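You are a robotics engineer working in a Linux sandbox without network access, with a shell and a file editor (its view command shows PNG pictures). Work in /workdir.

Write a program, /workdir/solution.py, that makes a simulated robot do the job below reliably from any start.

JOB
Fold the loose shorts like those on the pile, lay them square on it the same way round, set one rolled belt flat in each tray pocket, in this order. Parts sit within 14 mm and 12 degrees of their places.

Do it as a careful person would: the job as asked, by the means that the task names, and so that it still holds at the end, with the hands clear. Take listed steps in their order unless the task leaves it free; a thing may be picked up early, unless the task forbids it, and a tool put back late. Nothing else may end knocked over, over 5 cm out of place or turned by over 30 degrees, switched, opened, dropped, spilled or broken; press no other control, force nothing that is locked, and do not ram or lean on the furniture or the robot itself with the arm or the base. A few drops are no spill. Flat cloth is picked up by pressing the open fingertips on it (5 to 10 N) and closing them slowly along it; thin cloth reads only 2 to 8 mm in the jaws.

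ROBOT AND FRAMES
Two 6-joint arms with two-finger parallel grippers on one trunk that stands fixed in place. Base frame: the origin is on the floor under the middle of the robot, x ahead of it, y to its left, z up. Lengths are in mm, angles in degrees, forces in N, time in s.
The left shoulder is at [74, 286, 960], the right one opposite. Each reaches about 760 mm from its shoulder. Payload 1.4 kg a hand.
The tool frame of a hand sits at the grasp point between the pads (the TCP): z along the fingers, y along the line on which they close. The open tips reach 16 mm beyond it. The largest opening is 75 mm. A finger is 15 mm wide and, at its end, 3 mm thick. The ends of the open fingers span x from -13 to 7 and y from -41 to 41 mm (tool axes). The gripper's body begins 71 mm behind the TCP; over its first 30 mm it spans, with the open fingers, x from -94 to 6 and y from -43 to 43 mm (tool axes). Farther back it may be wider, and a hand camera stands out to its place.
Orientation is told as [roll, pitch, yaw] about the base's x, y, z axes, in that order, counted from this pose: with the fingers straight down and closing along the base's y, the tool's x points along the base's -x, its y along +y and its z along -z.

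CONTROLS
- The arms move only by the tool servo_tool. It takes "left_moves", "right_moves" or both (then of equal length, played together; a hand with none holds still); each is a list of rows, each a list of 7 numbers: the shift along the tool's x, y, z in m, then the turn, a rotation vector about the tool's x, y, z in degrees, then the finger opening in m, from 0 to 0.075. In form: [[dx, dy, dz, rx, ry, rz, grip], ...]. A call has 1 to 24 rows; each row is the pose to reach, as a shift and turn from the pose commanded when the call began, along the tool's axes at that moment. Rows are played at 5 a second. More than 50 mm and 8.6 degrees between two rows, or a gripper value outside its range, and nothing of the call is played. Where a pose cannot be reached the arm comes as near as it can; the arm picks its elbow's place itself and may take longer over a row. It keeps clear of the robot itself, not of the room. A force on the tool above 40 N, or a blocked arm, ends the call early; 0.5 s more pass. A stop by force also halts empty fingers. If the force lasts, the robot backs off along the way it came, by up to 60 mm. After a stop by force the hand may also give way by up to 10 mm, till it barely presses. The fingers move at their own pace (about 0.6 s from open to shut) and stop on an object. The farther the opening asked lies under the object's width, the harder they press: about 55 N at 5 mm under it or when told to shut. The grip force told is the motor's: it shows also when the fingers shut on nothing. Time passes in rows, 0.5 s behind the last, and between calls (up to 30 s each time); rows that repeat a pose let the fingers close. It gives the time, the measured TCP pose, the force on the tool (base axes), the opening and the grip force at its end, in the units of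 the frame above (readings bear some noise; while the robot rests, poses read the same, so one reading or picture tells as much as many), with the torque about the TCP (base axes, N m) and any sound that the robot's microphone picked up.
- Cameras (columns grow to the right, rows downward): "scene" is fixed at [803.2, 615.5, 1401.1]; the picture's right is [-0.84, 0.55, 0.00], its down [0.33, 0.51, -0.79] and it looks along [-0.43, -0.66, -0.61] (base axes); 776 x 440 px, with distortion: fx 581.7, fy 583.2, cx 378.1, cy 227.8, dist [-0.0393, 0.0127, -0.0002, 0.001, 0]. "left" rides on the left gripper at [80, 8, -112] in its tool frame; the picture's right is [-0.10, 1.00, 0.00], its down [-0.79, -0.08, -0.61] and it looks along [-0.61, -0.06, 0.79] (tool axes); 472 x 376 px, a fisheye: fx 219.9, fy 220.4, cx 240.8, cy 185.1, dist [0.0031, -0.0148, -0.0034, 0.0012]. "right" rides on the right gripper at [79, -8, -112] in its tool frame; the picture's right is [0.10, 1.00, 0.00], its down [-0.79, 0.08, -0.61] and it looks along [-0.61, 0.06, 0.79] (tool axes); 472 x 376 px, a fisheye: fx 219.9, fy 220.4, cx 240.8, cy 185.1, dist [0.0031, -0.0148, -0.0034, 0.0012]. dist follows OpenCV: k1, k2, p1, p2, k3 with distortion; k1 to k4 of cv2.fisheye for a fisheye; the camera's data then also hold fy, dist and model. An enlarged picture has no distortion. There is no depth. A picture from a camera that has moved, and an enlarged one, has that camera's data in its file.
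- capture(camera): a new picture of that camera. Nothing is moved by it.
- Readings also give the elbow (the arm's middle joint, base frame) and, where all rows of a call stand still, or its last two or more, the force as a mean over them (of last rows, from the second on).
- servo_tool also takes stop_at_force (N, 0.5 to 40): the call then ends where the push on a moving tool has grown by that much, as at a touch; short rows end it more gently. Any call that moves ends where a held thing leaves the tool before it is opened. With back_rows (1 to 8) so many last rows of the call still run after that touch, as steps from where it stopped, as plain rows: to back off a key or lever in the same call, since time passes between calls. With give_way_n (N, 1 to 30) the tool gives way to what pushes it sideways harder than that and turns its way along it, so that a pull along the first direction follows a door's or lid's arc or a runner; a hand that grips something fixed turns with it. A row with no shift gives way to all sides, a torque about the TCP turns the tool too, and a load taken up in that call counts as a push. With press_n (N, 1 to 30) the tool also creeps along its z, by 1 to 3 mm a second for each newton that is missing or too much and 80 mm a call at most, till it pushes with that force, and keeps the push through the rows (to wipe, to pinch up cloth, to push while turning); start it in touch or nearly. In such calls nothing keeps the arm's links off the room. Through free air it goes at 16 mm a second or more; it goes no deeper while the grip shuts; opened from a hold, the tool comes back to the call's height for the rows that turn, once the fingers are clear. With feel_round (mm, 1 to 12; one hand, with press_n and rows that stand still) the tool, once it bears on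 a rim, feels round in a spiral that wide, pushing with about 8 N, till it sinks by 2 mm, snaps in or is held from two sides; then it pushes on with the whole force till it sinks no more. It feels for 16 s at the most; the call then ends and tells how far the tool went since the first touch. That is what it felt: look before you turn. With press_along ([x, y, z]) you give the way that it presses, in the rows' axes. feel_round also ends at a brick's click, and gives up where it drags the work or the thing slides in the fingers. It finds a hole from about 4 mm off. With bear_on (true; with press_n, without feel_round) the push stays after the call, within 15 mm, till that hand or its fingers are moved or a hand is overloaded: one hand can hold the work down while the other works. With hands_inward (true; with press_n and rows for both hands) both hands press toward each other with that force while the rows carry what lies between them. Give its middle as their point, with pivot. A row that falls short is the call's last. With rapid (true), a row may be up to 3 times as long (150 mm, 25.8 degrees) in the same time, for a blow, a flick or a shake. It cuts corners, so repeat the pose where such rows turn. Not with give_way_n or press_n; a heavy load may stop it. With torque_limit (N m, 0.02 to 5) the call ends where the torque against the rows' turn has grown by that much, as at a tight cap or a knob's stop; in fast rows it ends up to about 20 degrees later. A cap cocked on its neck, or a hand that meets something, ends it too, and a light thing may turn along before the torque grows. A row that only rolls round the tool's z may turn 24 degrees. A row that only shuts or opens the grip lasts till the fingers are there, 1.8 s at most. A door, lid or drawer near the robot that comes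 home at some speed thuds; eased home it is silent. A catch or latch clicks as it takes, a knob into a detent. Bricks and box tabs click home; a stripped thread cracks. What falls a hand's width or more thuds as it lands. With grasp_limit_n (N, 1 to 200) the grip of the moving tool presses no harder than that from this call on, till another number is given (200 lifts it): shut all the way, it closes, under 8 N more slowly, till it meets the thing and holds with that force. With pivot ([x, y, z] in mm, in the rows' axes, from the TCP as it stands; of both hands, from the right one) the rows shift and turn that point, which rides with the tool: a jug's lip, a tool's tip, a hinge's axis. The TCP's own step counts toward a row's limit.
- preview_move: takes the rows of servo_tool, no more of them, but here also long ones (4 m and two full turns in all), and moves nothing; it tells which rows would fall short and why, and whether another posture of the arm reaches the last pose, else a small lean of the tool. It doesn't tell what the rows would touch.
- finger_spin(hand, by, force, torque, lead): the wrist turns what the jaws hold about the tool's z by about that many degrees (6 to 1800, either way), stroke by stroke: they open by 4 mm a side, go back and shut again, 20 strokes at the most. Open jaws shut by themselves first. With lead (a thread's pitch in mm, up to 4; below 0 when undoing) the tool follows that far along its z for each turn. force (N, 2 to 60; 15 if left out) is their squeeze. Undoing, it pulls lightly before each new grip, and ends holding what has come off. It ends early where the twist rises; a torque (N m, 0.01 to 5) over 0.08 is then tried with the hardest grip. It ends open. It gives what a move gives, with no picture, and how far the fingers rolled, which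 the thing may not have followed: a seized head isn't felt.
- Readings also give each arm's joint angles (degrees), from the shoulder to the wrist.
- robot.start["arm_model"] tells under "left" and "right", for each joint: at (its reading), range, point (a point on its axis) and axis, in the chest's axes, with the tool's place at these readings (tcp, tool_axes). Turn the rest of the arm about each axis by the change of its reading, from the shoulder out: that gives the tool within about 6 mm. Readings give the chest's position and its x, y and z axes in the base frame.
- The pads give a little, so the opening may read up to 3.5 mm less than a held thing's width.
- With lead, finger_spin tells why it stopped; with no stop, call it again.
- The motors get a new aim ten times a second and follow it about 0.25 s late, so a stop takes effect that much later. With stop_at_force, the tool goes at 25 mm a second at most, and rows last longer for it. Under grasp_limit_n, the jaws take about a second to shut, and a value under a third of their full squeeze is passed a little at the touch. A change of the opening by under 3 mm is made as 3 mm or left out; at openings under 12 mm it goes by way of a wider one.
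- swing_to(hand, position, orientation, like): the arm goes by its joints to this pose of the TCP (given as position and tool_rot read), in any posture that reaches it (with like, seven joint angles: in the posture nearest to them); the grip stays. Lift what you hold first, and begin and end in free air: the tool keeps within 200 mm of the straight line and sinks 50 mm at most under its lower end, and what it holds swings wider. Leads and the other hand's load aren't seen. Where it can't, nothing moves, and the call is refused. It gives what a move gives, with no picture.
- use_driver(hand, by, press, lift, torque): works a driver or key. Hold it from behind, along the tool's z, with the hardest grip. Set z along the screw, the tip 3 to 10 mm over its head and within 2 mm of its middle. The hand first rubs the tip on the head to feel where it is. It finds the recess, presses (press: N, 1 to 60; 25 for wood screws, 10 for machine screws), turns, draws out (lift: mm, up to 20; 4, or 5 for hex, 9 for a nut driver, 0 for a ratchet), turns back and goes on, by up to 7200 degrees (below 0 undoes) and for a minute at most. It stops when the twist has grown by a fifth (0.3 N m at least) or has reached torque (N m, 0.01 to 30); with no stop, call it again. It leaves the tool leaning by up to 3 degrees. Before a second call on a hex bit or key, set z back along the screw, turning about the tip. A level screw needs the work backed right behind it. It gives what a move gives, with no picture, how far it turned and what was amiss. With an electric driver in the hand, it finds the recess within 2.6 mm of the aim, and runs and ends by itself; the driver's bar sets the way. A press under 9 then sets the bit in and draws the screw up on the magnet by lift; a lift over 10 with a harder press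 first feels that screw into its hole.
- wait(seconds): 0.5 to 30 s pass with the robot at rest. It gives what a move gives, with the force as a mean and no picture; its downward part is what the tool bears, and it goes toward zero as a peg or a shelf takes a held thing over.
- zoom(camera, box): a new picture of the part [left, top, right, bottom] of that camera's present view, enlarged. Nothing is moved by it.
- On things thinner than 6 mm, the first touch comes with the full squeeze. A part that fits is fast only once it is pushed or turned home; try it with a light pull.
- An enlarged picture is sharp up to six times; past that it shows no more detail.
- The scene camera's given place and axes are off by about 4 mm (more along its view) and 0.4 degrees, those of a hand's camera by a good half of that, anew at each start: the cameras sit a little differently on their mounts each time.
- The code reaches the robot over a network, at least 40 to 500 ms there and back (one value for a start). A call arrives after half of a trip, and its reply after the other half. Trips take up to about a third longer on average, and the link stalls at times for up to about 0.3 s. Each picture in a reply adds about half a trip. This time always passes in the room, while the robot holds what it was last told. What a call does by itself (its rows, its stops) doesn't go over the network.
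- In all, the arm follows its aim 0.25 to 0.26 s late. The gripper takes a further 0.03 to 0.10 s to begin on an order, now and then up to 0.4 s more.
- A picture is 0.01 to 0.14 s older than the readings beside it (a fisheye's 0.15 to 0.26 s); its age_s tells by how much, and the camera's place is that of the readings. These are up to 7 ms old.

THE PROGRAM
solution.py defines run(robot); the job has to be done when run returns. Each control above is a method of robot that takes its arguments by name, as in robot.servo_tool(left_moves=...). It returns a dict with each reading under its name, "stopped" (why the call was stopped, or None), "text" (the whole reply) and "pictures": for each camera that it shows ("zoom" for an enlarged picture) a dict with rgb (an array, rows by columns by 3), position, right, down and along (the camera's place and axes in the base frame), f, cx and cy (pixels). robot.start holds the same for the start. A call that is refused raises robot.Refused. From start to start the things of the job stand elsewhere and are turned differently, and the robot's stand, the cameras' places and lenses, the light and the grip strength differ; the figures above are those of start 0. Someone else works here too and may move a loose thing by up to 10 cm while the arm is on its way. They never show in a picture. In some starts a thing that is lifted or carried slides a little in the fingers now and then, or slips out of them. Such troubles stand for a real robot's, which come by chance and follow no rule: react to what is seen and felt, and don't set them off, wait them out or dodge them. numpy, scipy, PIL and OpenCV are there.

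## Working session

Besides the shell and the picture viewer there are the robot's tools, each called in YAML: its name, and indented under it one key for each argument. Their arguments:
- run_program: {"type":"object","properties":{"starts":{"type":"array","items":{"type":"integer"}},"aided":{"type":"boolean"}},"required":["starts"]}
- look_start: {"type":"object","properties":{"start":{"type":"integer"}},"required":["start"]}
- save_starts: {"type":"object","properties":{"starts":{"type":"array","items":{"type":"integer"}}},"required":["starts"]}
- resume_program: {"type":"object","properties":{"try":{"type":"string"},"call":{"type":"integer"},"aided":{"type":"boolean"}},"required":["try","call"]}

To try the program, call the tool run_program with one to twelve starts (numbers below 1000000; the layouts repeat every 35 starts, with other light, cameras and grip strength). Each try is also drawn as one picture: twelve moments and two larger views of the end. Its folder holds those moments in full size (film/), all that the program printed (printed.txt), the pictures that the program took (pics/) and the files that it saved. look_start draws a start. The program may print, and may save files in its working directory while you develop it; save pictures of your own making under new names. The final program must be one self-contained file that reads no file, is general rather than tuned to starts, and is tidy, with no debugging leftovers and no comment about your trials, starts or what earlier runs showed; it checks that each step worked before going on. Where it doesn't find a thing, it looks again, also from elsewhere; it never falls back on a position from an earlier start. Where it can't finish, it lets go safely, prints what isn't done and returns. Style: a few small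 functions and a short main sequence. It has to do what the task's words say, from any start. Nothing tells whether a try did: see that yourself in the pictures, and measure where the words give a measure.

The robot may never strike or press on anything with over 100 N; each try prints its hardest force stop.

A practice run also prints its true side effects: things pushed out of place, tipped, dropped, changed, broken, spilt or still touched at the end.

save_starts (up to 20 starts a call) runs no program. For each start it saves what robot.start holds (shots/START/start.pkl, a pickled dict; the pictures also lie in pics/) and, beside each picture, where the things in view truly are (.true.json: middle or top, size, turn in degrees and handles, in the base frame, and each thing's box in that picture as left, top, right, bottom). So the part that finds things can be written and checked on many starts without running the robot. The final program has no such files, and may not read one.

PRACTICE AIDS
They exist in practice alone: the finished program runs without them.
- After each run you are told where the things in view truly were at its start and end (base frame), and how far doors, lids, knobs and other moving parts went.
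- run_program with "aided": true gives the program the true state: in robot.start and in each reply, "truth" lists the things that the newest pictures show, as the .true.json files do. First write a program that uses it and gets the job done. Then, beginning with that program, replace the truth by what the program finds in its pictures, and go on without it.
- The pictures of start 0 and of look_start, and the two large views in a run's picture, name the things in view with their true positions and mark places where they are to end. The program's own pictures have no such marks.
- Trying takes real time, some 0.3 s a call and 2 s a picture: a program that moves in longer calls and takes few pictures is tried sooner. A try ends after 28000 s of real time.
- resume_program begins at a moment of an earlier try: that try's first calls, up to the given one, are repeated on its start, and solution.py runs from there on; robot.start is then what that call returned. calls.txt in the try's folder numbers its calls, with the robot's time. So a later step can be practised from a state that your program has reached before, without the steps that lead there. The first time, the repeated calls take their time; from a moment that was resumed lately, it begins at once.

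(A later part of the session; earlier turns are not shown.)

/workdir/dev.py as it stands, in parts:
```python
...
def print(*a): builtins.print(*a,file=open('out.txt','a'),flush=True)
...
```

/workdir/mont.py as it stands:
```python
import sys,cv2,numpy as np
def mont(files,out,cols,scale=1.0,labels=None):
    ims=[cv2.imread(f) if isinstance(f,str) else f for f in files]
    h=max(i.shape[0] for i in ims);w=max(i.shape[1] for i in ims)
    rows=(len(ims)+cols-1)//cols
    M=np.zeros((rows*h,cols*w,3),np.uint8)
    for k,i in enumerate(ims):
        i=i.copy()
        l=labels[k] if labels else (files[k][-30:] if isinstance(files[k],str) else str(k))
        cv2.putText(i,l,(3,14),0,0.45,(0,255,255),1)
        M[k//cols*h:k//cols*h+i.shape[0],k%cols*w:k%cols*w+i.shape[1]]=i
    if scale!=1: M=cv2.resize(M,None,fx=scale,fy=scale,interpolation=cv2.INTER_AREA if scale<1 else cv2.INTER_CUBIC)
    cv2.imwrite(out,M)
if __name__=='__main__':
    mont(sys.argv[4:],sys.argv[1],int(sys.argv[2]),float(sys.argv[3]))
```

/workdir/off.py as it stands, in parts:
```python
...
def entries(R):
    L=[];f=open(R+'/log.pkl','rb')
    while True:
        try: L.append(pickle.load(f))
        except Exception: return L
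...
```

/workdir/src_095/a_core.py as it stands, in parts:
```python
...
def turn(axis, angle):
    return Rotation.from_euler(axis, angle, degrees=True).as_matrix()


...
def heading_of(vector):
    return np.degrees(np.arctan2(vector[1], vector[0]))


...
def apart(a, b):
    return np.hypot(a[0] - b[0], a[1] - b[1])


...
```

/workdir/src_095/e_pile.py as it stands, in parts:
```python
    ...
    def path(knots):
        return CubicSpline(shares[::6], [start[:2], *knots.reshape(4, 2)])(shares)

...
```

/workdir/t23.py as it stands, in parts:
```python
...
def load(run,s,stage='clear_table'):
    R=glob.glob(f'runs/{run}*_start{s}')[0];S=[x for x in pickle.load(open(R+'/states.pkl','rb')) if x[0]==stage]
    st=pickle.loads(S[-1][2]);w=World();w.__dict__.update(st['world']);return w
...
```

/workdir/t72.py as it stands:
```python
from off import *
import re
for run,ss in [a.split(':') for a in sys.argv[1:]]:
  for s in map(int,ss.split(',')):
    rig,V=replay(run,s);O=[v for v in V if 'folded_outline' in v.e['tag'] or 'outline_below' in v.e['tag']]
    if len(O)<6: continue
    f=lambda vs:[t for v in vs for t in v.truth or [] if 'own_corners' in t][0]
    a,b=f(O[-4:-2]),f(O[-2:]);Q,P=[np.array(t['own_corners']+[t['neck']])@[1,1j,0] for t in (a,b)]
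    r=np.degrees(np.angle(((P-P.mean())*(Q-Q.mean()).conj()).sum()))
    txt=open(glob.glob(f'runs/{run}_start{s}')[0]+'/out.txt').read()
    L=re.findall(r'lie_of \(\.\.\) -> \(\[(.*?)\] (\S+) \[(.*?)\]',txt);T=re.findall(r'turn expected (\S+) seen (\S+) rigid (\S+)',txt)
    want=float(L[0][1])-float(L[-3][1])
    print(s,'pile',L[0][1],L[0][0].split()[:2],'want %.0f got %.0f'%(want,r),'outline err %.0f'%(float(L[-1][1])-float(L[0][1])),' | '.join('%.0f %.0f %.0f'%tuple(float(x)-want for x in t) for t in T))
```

```bash
cd /workdir; python3 - <<'E'
from off import *
import os
P={}
for R in sorted(glob.glob('runs/0[7-9]*')):
    s=int(R.split('start')[1])%35
    if s in P or not os.path.exists(R+'/log.pkl'): continue
    for e in entries(R):
        for t in e['truth'] or []:
            if t['name'].startswith('folded') and t['centre'][2]>758 and s not in P: P[s]=(t['centre'],t['yaw'])
for s in range(35):
    if s not in P:
        for f in glob.glob(f'shots/{s}/*/*.true.json')+glob.glob(f'shots/{s}/*.true.json'):
            J=json.load(open(f));J=J if isinstance(J,list) else J.get('things',[])
            for t in J:
                if t['name'].startswith('folded') and t['centre'][2]>758: P[s]=(t['centre'],t['yaw'])
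rows=[]
for s,(c,y) in P.items():
    g=np.array(c)+turn('z',y+90)@[-120,105+11,0];rows.append((round(apart(g,(60,300))),s,c[:2],y+90,round(heading_of(g[:2]-[60,300]))))
for r in sorted(rows): print(r)
E
python3 t72.py 085:14 086:49 2>&1 | tail -3; grep RESULT runs/085_start14/out.txt runs/086_start49/out.txt runs/077_start14/out.txt runs/086_start40/out.txt runs/085_start5/out.txt| cut -c1-220
```

```text
(437, 5, [532.0, 429.0], -3.0, 35)
(480, 7, [486.0, 583.0], 8.0, 53)
(491, 21, [511.0, 585.0], 10.0, 50)
(496, 1, [473.0, 581.0], -1.0, 54)
(511, 2, [391.0, 665.0], 5.0, 67)
(519, 0, [502.0, 572.0], -5.0, 50)
(519, 19, [510.0, 621.0], 10.0, 53)
(530, 23, [549.0, 561.0], -1.0, 46)
(534, 11, [478.0, 658.0], 9.0, 58)
(534, 24, [544.0, 621.0], 12.0, 50)
(543, 3, [517.0, 650.0], 11.0, 54)
(553, 33, [432.0, 689.0], 4.0, 64)
(563, 22, [405.0, 736.0], 12.0, 69)
(573, 26, [499.0, 618.0], -12.0, 53)
(581, 28, [476.0, 664.0], -6.0, 58)
(585, 18, [412.0, 791.0], 23.0, 70)
(589, 8, [540.0, 700.0], 14.0, 55)
(593, 29, [540.0, 618.0], -10.0, 50)
(601, 12, [556.0, 660.0], 2.0, 52)
(602, 10, [518.0, 679.0], -1.0, 56)
(607, 25, [522.0, 664.0], -6.0, 54)
(633, 20, [527.0, 652.0], -18.0, 52)
(642, 13, [626.0, 642.0], -1.0, 46)
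(647, 16, [494.0, 675.0], -24.0, 55)
(649, 17, [533.0, 688.0], -12.0, 54)
(653, 32, [535.0, 675.0], -17.0, 53)
(663, 9, [446.0, 727.0], -23.0, 61)
(666, 15, [472.0, 776.0], -2.0, 64)
(694, 31, [490.0, 774.0], -10.0, 61)
(708, 4, [494.0, 837.0], 6.0, 65)
(729, 27, [488.0, 839.0], -2.0, 65)
(743, 34, [449.0, 880.0], 1.0, 69)
(753, 30, [507.0, 856.0], -2.0, 64)
(755, 6, [487.0, 877.0], 1.0, 66)
(758, 14, [414.0, 927.0], 8.0, 73)
14 pile 6.4 ['412.2', '939.1'] want 6 got 27 outline err 7 -59 -34 -24 | -20 -12 -2 | 1 -0 9
49 pile 6.7 ['410.5', '938.1'] want -7 got -16 outline err -0 -32 -42 -43 | -16 -23 -23 | -13 -4 -6 | -3 7 3
runs/085_start14/out.txt:RESULT centre [-5, 36, 21] corners [[92, 186, -1], [-144, 127, 15], [-87, -118, 28], [128, -82, 7]] own [[126, -70, 12], [104, -117, 11], [135, 29, 36], [95, 6, 15]] neck [92, 186, -1] 813.0 0.29
runs/086_start49/out.txt:RESULT centre [16, 24, 24] corners [[134, 120, 26], [-116, 133, 26], [-97, -139, 15], [141, -48, -1]] own [[169, 9, -18], [0, -163, 9], [89, -98, 29], [153, 31, 14]] neck [134, 69, 49] 821.0 0.27
runs/086_start40/out.txt:RESULT centre [-18, 17, 19] corners [[-126, 154, 35], [-142, -103, 12], [55, -163, 17], [127, 137, 14]] own [[58, -150, 22], [52, -146, 9], [103, -19, 53], [119, -38, 26]] neck [127, 127, 18] 817
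runs/085_start5/out.txt:RESULT centre [-11, 16, 19] corners [[-133, 134, 30], [-178, -135, 9], [7, -209, 1], [110, 134, 16]] own [[117, -99, -8], [9, -204, -12], [59, -95, 30], [139, 36, 23]] neck [100, 73, 35] 811.0 0.3
```

```bash
cd /workdir; ls; wc -l src/*; cat mk.py; cat src/a_core.py
```

```text
__pycache__
an1.py
an2.py
an3.py
an4.py
an5.py
cam.py
coll.py
design.py
dev.py
e1.py
e10.py
e11.py
e12.py
e13.py
e14.py
e15.py
e16.py
e17.py
e18.py
e19.py
e2.py
e20.py
e21.py
e22.py
e23.py
e24.py
e25.py
e26.py
e27.py
e28.py
e29.py
e3.py
e30.py
e31.py
e32.py
e33.py
e34.py
e35.py
e36.py
e37.py
e38.py
e39.py
e4.py
e40.py
e5.py
e6.py
e7.py
e8.py
e9.py
ed1.py
ed2.py
ed3.py
ev.py
hv.py
kin.py
lay.py
lg.sh
lib0.py
lib1.py
mk.py
mk.sh
mkposes.py
mont.py
mv.py
off.py
or.py
or2.py
ov.py
pics
pv.py
reach.py
runs
sh.sh
shots
sm.sh
solution.py
src
src_061
src_063
src_064
src_075
src_077
src_078
src_088
src_092
src_093
src_094
src_095
start0
sv.py
t1.py
t10.py
t11.py
t12.py
t13.py
t14.py
t15.py
t16.py
t17.py
t18.py
t19.py
t2.py
t20.py
t21.py
t22.py
t23.py
t24.py
t25.py
t26.py
t27.py
t28.py
t29.py
t3.py
t30.py
t31.py
t32.py
t33.py
t34.py
t35.py
t36.py
t37.py
t38.py
t39.py
t4.py
t40.py
t41.py
t42.py
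t42b.py
t43.py
t44.py
t45.py
t46.py
t47.py
t48.py
t49.py
t5.py
t50.py
t51.py
t52.py
t53.py
t54.py
t55.py
t56.py
t57.py
t6.py
t60.py
t61.py
t62.py
t63.py
t64.py
t65.py
t66.py
t67.py
t68.py
t69.py
t7.py
t70.py
t71.py
t72.py
t73.py
t74.py
t75.py
t76.py
t77.py
t78.py
t79.py
t8.py
t9.py
tows.pkl
tr.py
tv.py
v
var.sh
vw.py
x1.py
x10.py
x11.py
x12.py
x13.py
x13.tpl
x14.py
x15.py
x2.py
x3.py
x4.py
x5.py
x6.py
x7.py
x8.py
x9.py
  400 src/a_core.py
  206 src/b_things.py
  407 src/c_parts.py
  409 src/d_cloth.py
  156 src/e_pile.py
   32 src/f_main.py
 1610 total
#!/usr/bin/env python3
# mk.py exp.py [runs stage [from]]
import sys,glob,pickle,zlib,base64
st={};fr=None
if len(sys.argv)>2:
    for name in sys.argv[2].split(','):
        R=[r for r in glob.glob(f'runs/{name}*') if r.endswith(name) or '_' not in name][0];calls=[l.split() for l in open(R+'/calls.txt')];fr=sys.argv[3]
        S=[s for s in pickle.load(open(R+'/states.pkl','rb')) if s[0]==fr][-1];st[S[1]]=base64.b64encode(zlib.compress(S[2])).decode()
        print(R,'call',max([int(l[0]) for l in calls if float(l[1])<=S[1]+0.05]),'t',S[1])
    if len(sys.argv)>4: fr=sys.argv[4]
src='\n\n'.join(open(f).read() for f in sorted(glob.glob('src/[a-z]_*.py')))
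open('solution.py','w').write(src if sys.argv[1]=='final' else src+open('dev.py').read()+f'STATE={st!r}\nFROM={fr!r}\n'+open(sys.argv[1]).read())
"""Fold the shorts, lay them on the pile, then set one belt in each tray pocket.

Lengths are in mm, angles in degrees and forces in N, all in the base frame.
"""
from itertools import product

import cv2
import numpy as np
from scipy.interpolate import CubicSpline
from scipy.optimize import least_squares, linear_sum_assignment
from scipy.spatial.transform import Rotation

TABLE = 740.0
UP = np.array([0.0, 0.0, 1.0])
DOWN = np.diag([-1.0, 1.0, -1.0])
TIP = 16.0  # from the TCP to the fingertips
CAMERA = np.array([80, 0, -112])  # in the tool frame


class Trouble(Exception):
    """A step that could not be done."""


# ---------------------------------------------------------------- geometry

def turn(axis, angle):
    return Rotation.from_euler(axis, angle, degrees=True).as_matrix()


def spin(vector):
    return Rotation.from_rotvec(vector, degrees=True).as_matrix()


def twist(matrix):
    return Rotation.from_matrix(matrix).as_rotvec(degrees=True)


def frame(position, rotation):
    return np.vstack([np.c_[rotation, position], [0, 0, 0, 1]])


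def way(heading):
    """The level unit vector of a heading."""
    return np.array([np.cos(np.radians(heading)), np.sin(np.radians(heading)), 0.0])


def heading_of(vector):
    return np.degrees(np.arctan2(vector[1], vector[0]))


def wrap(angle, period=360):
    return (angle + period / 2) % period - period / 2


def at(point, z=TABLE):
    return np.array([point[0], point[1], z], float)


def apart(a, b):
    return np.hypot(a[0] - b[0], a[1] - b[1])


def tool(heading, tilt, roll=0):
    """Fingers down, then tilted forward along the heading and rolled."""
    return turn('z', heading) @ turn('y', -tilt) @ DOWN @ turn('z', roll)


def tips_at(point, rotation):
    """The pose that puts the lowest edge of the shut fingertips at the point."""
    return point - TIP * rotation[:, 2] + 3 * abs(rotation[2, 0]) * UP, rotation


# ---------------------------------------------------------------- arms

class Arm:
    """Kinematics of one arm, with the errors of its readings."""
    STIFFNESS = np.radians([80, 80, 80, 10, 10, 10])  # N m per degree
    MARGINS = np.array([[3, 3, 25, 4, 8, 3], [-3, -3, -6, -4, -8, -3]]).T

    def __init__(self, model, chest):
        used = [i for i, (low, high) in enumerate(model['range']) if high > low]
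        self.used, self.zero = used, np.array(model['at'])[used]
        self.limits = np.array(model['range'])[used] + self.MARGINS
        self.points = np.array(model['point'])[used] + chest
        self.axes = np.array(model['axis'])[used]
        self.axes /= np.linalg.norm(self.axes, axis=1)[:, None]
        self.screws = np.zeros((6, 4, 4))
        self.screws[:, :3, :3] = np.cross(np.eye(3), self.axes[:, None])
        self.screws[:, :3, 3] = np.cross(self.points, self.axes)
        self.tool = frame(np.add(model['tcp'], chest), spin(twist(np.transpose(model['tool_axes']))))
        self.base = self.points[0]
        self.errors = np.zeros(15)  # joint offsets, joint sag per N m, shift of the whole arm

    def forward(self, q):
        """Tool frame, joint axes and points on them, for one or many postures."""
        a = np.radians(q - self.zero)[..., None, None]
        links = np.eye(4) + np.sin(a) * self.screws + (1 - np.cos(a)) * (self.screws @ self.screws)
        for i in range(1, 6):
            links[..., i, :, :] = links[..., i - 1, :, :] @ links[..., i, :, :]
        axes = (links[..., :3, :3] @ self.axes[..., None])[..., 0]
        points = (links[..., :3, :3] @ self.points[..., None])[..., 0] + links[..., :3, 3]
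        return links[..., 5, :, :] @ self.tool, axes, points

    def weight_torques(self, q):
        pose, axes, points = self.forward(q)
        joints = np.moveaxis(points, -2, 0)
        masses = [(2, (joints[1] + joints[2]) / 2, 1.3), (3, (joints[2] + joints[3]) / 2, 1.0),
                  (4, joints[4], 0.45), (6, (pose @ [6, 0, -110, 1])[..., :3], 0.86)]
        return sum((np.arange(6) < carriers) * -9.81e-3 * kg
                   * np.cross(axes, middle[..., None, :] - points)[..., 2]
                   for carriers, middle, kg in masses)

    def play(self, q):
        """How far the joints truly lie from their readings."""
        return self.errors[:6] + self.errors[6:12] * self.weight_torques(q)

    def correction(self, q):
        """The transform from poses as read to true poses."""
        change = self.forward(q + self.play(q))[0] @ np.linalg.inv(self.forward(q)[0])
        return frame(self.errors[12:], np.eye(3)) @ change

    def solve(self, position, rotation, q):
        """True joint angles at the position, turned as near to the rotation as the limits allow."""
        low, high = (self.limits + self.play(q)[:, None]).T
        q, position = np.clip(q, low, high), position - self.errors[12:]
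        for _ in range(60):
            pose, axes, points = self.forward(q)
            miss = np.r_[position - pose[:3, 3], 25 * np.radians(twist(rotation @ pose[:3, :3].T))]
            jacobian = np.r_[np.cross(axes, pose[:3, 3] - points).T, 25 * axes.T]
            free = np.ones(6, bool)
            for _ in range(3):
                part = jacobian * free
                step = np.degrees(np.linalg.solve(part.T @ part + 20 * np.eye(6), part.T @ miss))
                free &= ~((q <= low) & (step < 0) | (q >= high) & (step > 0))
            q, before = np.clip(q + step / max(1, abs(step).max() / 10), low, high), q
            if abs(q - before).max() < 0.05:
                break
        return q

    def command(self, q, push):
        """The pose to order so that the arm stands at q and pushes down with that force, clear of its stand."""
        pose, axes, points = self.forward(q)
        lever = (pose @ [0, 0, TIP, 1])[:3] - points
        bend = -push * np.cross(axes, lever)[:, 2] / 1000 / self.STIFFNESS
        pose = self.forward(q - self.play(q) + bend)[0]
        x, _, z, _ = pose @ [*CAMERA, 1]
        pose[0, 3] += max(0, min(194 - x, 3 * (895 - z)))
        return pose

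    def bearing(self, point):
        return heading_of(point[:2] - self.base[:2])

    def radius(self, point):
        return apart(point, self.base)

    def posture(self, position, rotation):
        facing = self.bearing(position) * self.axes[0, 2]
        return self.solve(position, rotation, np.array([facing, 30, 70, 40, 90, 0]))

    def shortfall(self, position, rotation):
        """How far a pose is out of reach, in mm plus degrees."""
        pose = self.forward(self.posture(position, rotation))[0]
        return (np.linalg.norm(pose[:3, 3] + self.errors[12:] - position)
                + np.linalg.norm(twist(rotation @ pose[:3, :3].T)))

    def stretch(self, position, rotation):
        """By how many degrees the elbow is straighter than keeps the arm steady in the air."""
        return max(0, 52 - self.posture(position, rotation)[2])

    def tilt_for(self, point, least=10):
        """The outward tilt of the fingers that reaches a point on the table."""
        radii, tilts = [330, 450, 510, 570, 630, 690, 730, 750], [-20, 0, 12, 25, 38, 52, 62, 74]
        return max(least, np.interp(self.radius(point), radii, tilts))


class Hand(Arm):
    """An arm with what it has been told."""

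    def __init__(self, name, start):
        super().__init__(start['arm_model'][name], np.array(start['chest position']))
        self.name, self.side = name, 1 if name == 'left' else -1
        self.trim, self.load, self.grip = np.zeros(3), 0.0, 75.0
        self.read(start)
        self.restart()

    def read(self, reply):
        self.q = np.array(reply[self.name + '_joint angles'])[self.used]
        rotation = turn('xyz', reply[self.name + '_tool_rot']) @ DOWN
        self.reading = frame(reply[self.name + '_position'], rotation)
        self.width = reply[self.name + '_gripper_width']

    def pose(self):
        pose = self.correction(self.q) @ self.reading
        return pose[:3, 3], pose[:3, :3]

    def restart(self):
        """Plan on from where the hand stands."""
        self.goal, self.push, self.trim = self.pose(), 0.0, np.zeros(3)
        self.ordered = self.forward(self.q)[0]

    def lifted(self):
        """A place above the things on the table, drawn in if the elbow would be too straight there."""
        position = at(self.goal[0], max(self.goal[0][2], 930))
        return position - min(3 * self.stretch(position, self.goal[1]), 60) * way(self.bearing(position))

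    def rows(self, path):
        """servo_tool rows for a list of (position, rotation, opening, push)."""
        q, start, rows = self.q, self.ordered, []
        for position, rotation, grip, push in path:
            q = self.solve(position + self.trim, rotation, q)
            step = np.linalg.inv(self.ordered) @ self.command(q, push)
            shift, roll = step[:3, 3], twist(step[:3, :3])
            share = 1 / max(1, np.linalg.norm(shift) / 49.5, np.linalg.norm(roll) / 8.5)
            self.ordered = self.ordered @ frame(shift * share, spin(roll * share))
            row = np.linalg.inv(start) @ self.ordered
            rows.append([*(row[:3, 3] / 1000).tolist(), *twist(row[:3, :3]).tolist(), float(grip) / 1000])
            self.goal, self.grip, self.push = (position, rotation), grip, push
        return rows


def between(a, b, share):
    """A path point part of the way from a to b."""
    rotation = a[1] @ spin(twist(a[1].T @ b[1]) * share)
    return (a[0] + (b[0] - a[0]) * share, rotation, *(np.add(a[2:], np.subtract(b[2:], a[2:]) * share)))


def waypoints(hand, targets, push):
    """Targets are (position, rotation[, opening]); None keeps the value before."""
    points = [(*hand.goal, hand.grip, hand.push)]
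    for target in targets if isinstance(targets, list) else [targets]:
        given = (*target, None)[:3]
        points.append((*(old if new is None else np.asarray(new, float)
                         for old, new in zip(points[-1], given)), push - hand.load))
    return points


class Rig:
    """The robot: two hands and three cameras."""

    def __init__(self, robot):
        self.robot = robot
        self.left, self.right = self.hands = Hand('left', robot.start), Hand('right', robot.start)
        self.mounts = {name: np.zeros(6) for name in ('left', 'right', 'scene')}
        self.scores, self.wood = np.zeros(48), {}

    def call(self, control, **arguments):
        reply = getattr(self.robot, control)(**arguments)
        for hand in self.hands:
            if hand.name + '_position' in reply:
                hand.read(reply)
        return reply

    def move(self, targets, step=44, rows=1, hold=0, push=0, load=None):
        """Take each hand through its targets, in step. Tells whether all rows were played."""
        for hand in targets:
            hand.load = hand.load if load is None else load
        points = [waypoints(hand, targets[hand], push) for hand in targets]
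        path = []
        for start, end in zip(zip(*points), list(zip(*points))[1:]):
            count = max(max(np.linalg.norm(b[0] - a[0]) / step, np.linalg.norm(twist(a[1].T @ b[1])) / 7.8)
                        for a, b in zip(start, end))
            count = max(rows, int(np.ceil(count)))
            path += [[between(a, b, (i + 1) / count) for a, b in zip(start, end)] for i in range(count)]
        path += path[-1:] * hold
        for first in range(0, len(path), 24):
            part = zip(targets, zip(*path[first:first + 24]))
            reply = self.call('servo_tool', **{hand.name + '_moves': hand.rows(own) for hand, own in part})
            if reply['stopped'] or any('out of reach' in key for key in reply):
                for hand in targets:
                    hand.restart()
                return False
        return True

    def settle(self, *hands, within=2.0):
        """Order away what the soft joints leave between the hands and their goals."""
        for _ in range(3):
            misses = [hand.goal[0] - hand.pose()[0] for hand in hands]
            if np.linalg.norm(misses, axis=1).max() < within:
                return
            for hand, miss in zip(hands, misses):
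                hand.trim = np.clip(hand.trim + 0.8 * miss, -40, 40)
            self.move({hand: (None, None) for hand in hands}, rows=2)

    def swing(self, hand, q):
        """Go to true joint angles by the joints, which also renews the ordered pose."""
        pose = hand.command(q, 0)
        like = np.zeros(7)
        like[hand.used] = q
        angles = Rotation.from_matrix(pose[:3, :3] @ DOWN).as_euler('xyz', degrees=True)
        try:
            reply = self.call('swing_to', hand=hand.name, position=pose[:3, 3].tolist(),
                              orientation=angles.tolist(), like=like.tolist())
        except self.robot.Refused:
            return False
        hand.restart()
        if not reply['stopped']:
            goal = hand.forward(q)[0]
            hand.ordered, hand.goal = pose, (goal[:3, 3] + hand.errors[12:], goal[:3, :3])
        return not reply['stopped']

    def rest(self, *hands):
        """Lift the hands and swing them aside, out of each other's way."""
        self.move({hand: (hand.lifted(), None) for hand in hands}, load=0)
        for hand in hands:
            heading = 45 if hand is self.left else -25
            pose = at(hand.base + 330 * way(heading), 1080), tool(heading, 25)
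            if not self.swing(hand, hand.posture(*pose)):
                self.move({hand: pose})

    def look(self, hand=None):
        """A picture from a hand's camera or from the scene camera, taken once the arms are still."""
        name = hand.name if hand else 'scene'
        for _ in range(6):
            before = np.array([each.q for each in self.hands])
            self.call('wait', seconds=0.5)
            if abs(before - [each.q for each in self.hands]).max() < 1:
                break
        view = View(self, hand, self.call('capture', camera=name)['pictures'][name])
        if name not in self.wood:
            self.wood[name] = view.wood_colour()
        return view


# ---------------------------------------------------------------- pictures

class View:
    """A picture with its camera's corrected place."""

    def __init__(self, rig, hand, picture):
        self.rig, self.hand, self.name = rig, hand, hand.name if hand else 'scene'
        self.rgb, self.dist = picture['rgb'], picture.get('dist')
        self.fisheye = picture.get('model') == 'fisheye'
        self.focus = np.array([picture['f'], picture.get('fy', picture['f'])])
        self.centre = np.array([picture['cx'], picture['cy']])
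        self.told = frame(picture['position'], np.transpose([picture[key] for key in ('right', 'down', 'along')]))
        self.q, self.opening = (hand.q, hand.width) if hand else (None, None)
        self.correct()

    def correct(self):
        mount = self.rig.mounts[self.name]
        pose = self.told @ frame(mount[3:], spin(mount[:3]))
        if self.hand:
            pose = self.hand.correction(self.q) @ pose
        self.eye, self.axes = pose[:3, 3], pose[:3, :3]

    def bend(self, radius):
        """The lens's radial factor."""
        k = np.zeros(4) if self.dist is None else self.dist
        terms = k if self.fisheye else k[:2]
        return 1 + sum(term * radius ** (2 * i + 2) for i, term in enumerate(terms))

    def pixels(self, points):
        local = (np.asarray(points, float) - self.eye) @ self.axes
        side = np.hypot(local[..., 0], local[..., 1]) + 1e-9
        radius = np.arctan2(side, local[..., 2])
        radius = np.minimum(radius, 1.4) if self.fisheye else np.tan(np.minimum(radius, 1.1))
        return local[..., :2] * (radius * self.bend(radius) / side)[..., None] * self.focus + self.centre

    def rays(self, pixels):
        flat = (np.asarray(pixels, float) - self.centre) / self.focus
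        radius = seen = np.hypot(flat[..., 0], flat[..., 1]) + 1e-9
        for _ in range(6):
            radius = seen / self.bend(radius)
        angle = radius if self.fisheye else np.arctan(radius)
        local = np.concatenate([flat * (np.sin(angle) / seen)[..., None], np.cos(angle)[..., None]], -1)
        return local @ self.axes.T

    def on_plane(self, pixels, z=TABLE):
        rays = self.rays(pixels)
        return self.eye + rays * ((z - self.eye[2]) / np.minimum(rays[..., 2:], -0.05))

    def clear(self, pixels):
        """Which pixels lie in the picture and beside the camera's own gripper."""
        u, v = pixels[..., 0], pixels[..., 1]
        height, width = self.rgb.shape[:2]
        inside = (u > 2) & (v > 2) & (u < width - 3) & (v < height - 3)
        if not self.fisheye:
            return inside
        across = abs(u - self.centre[0] + 3 - self.hand.side * 0.1 * (v - 160))
        gap = 0.8 * self.opening
        finger = (v > 142) & (across < gap + np.minimum(16 + 0.8 * (v - 148), 118 - 0.6 * gap))
        opening = (v < 255) & (across < gap - 18)
        return inside & (np.hypot(u - self.centre[0], v - self.centre[1]) < 228) & (~finger | opening)

    def logs(self):
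        return np.log(cv2.GaussianBlur(self.rgb.astype(np.float32), (0, 0), 0.6) + 4)

    def wood_colour(self):
        """The colour of the bare table: the brighter part of what is seen in front of the robot."""
        x, y = np.meshgrid(np.arange(330, 800, 8.0), np.arange(-300, 600, 8.0))
        pixels = self.pixels(np.dstack([x, y, 0 * x + TABLE]))
        u, v = pixels[self.clear(pixels)].astype(int).T
        colours = self.logs()[v, u]
        light = colours.mean(1)
        return np.median(colours[light > np.percentile(light, 85) - 0.25], axis=0)

    def colours(self):
        """Lightness, redness and yellowness, each as a log ratio to the bare table."""
        red, green, blue = np.moveaxis(self.logs() - self.rig.wood[self.name], 2, 0)
        return (red + green + blue) / 3, red - green, green - blue
```

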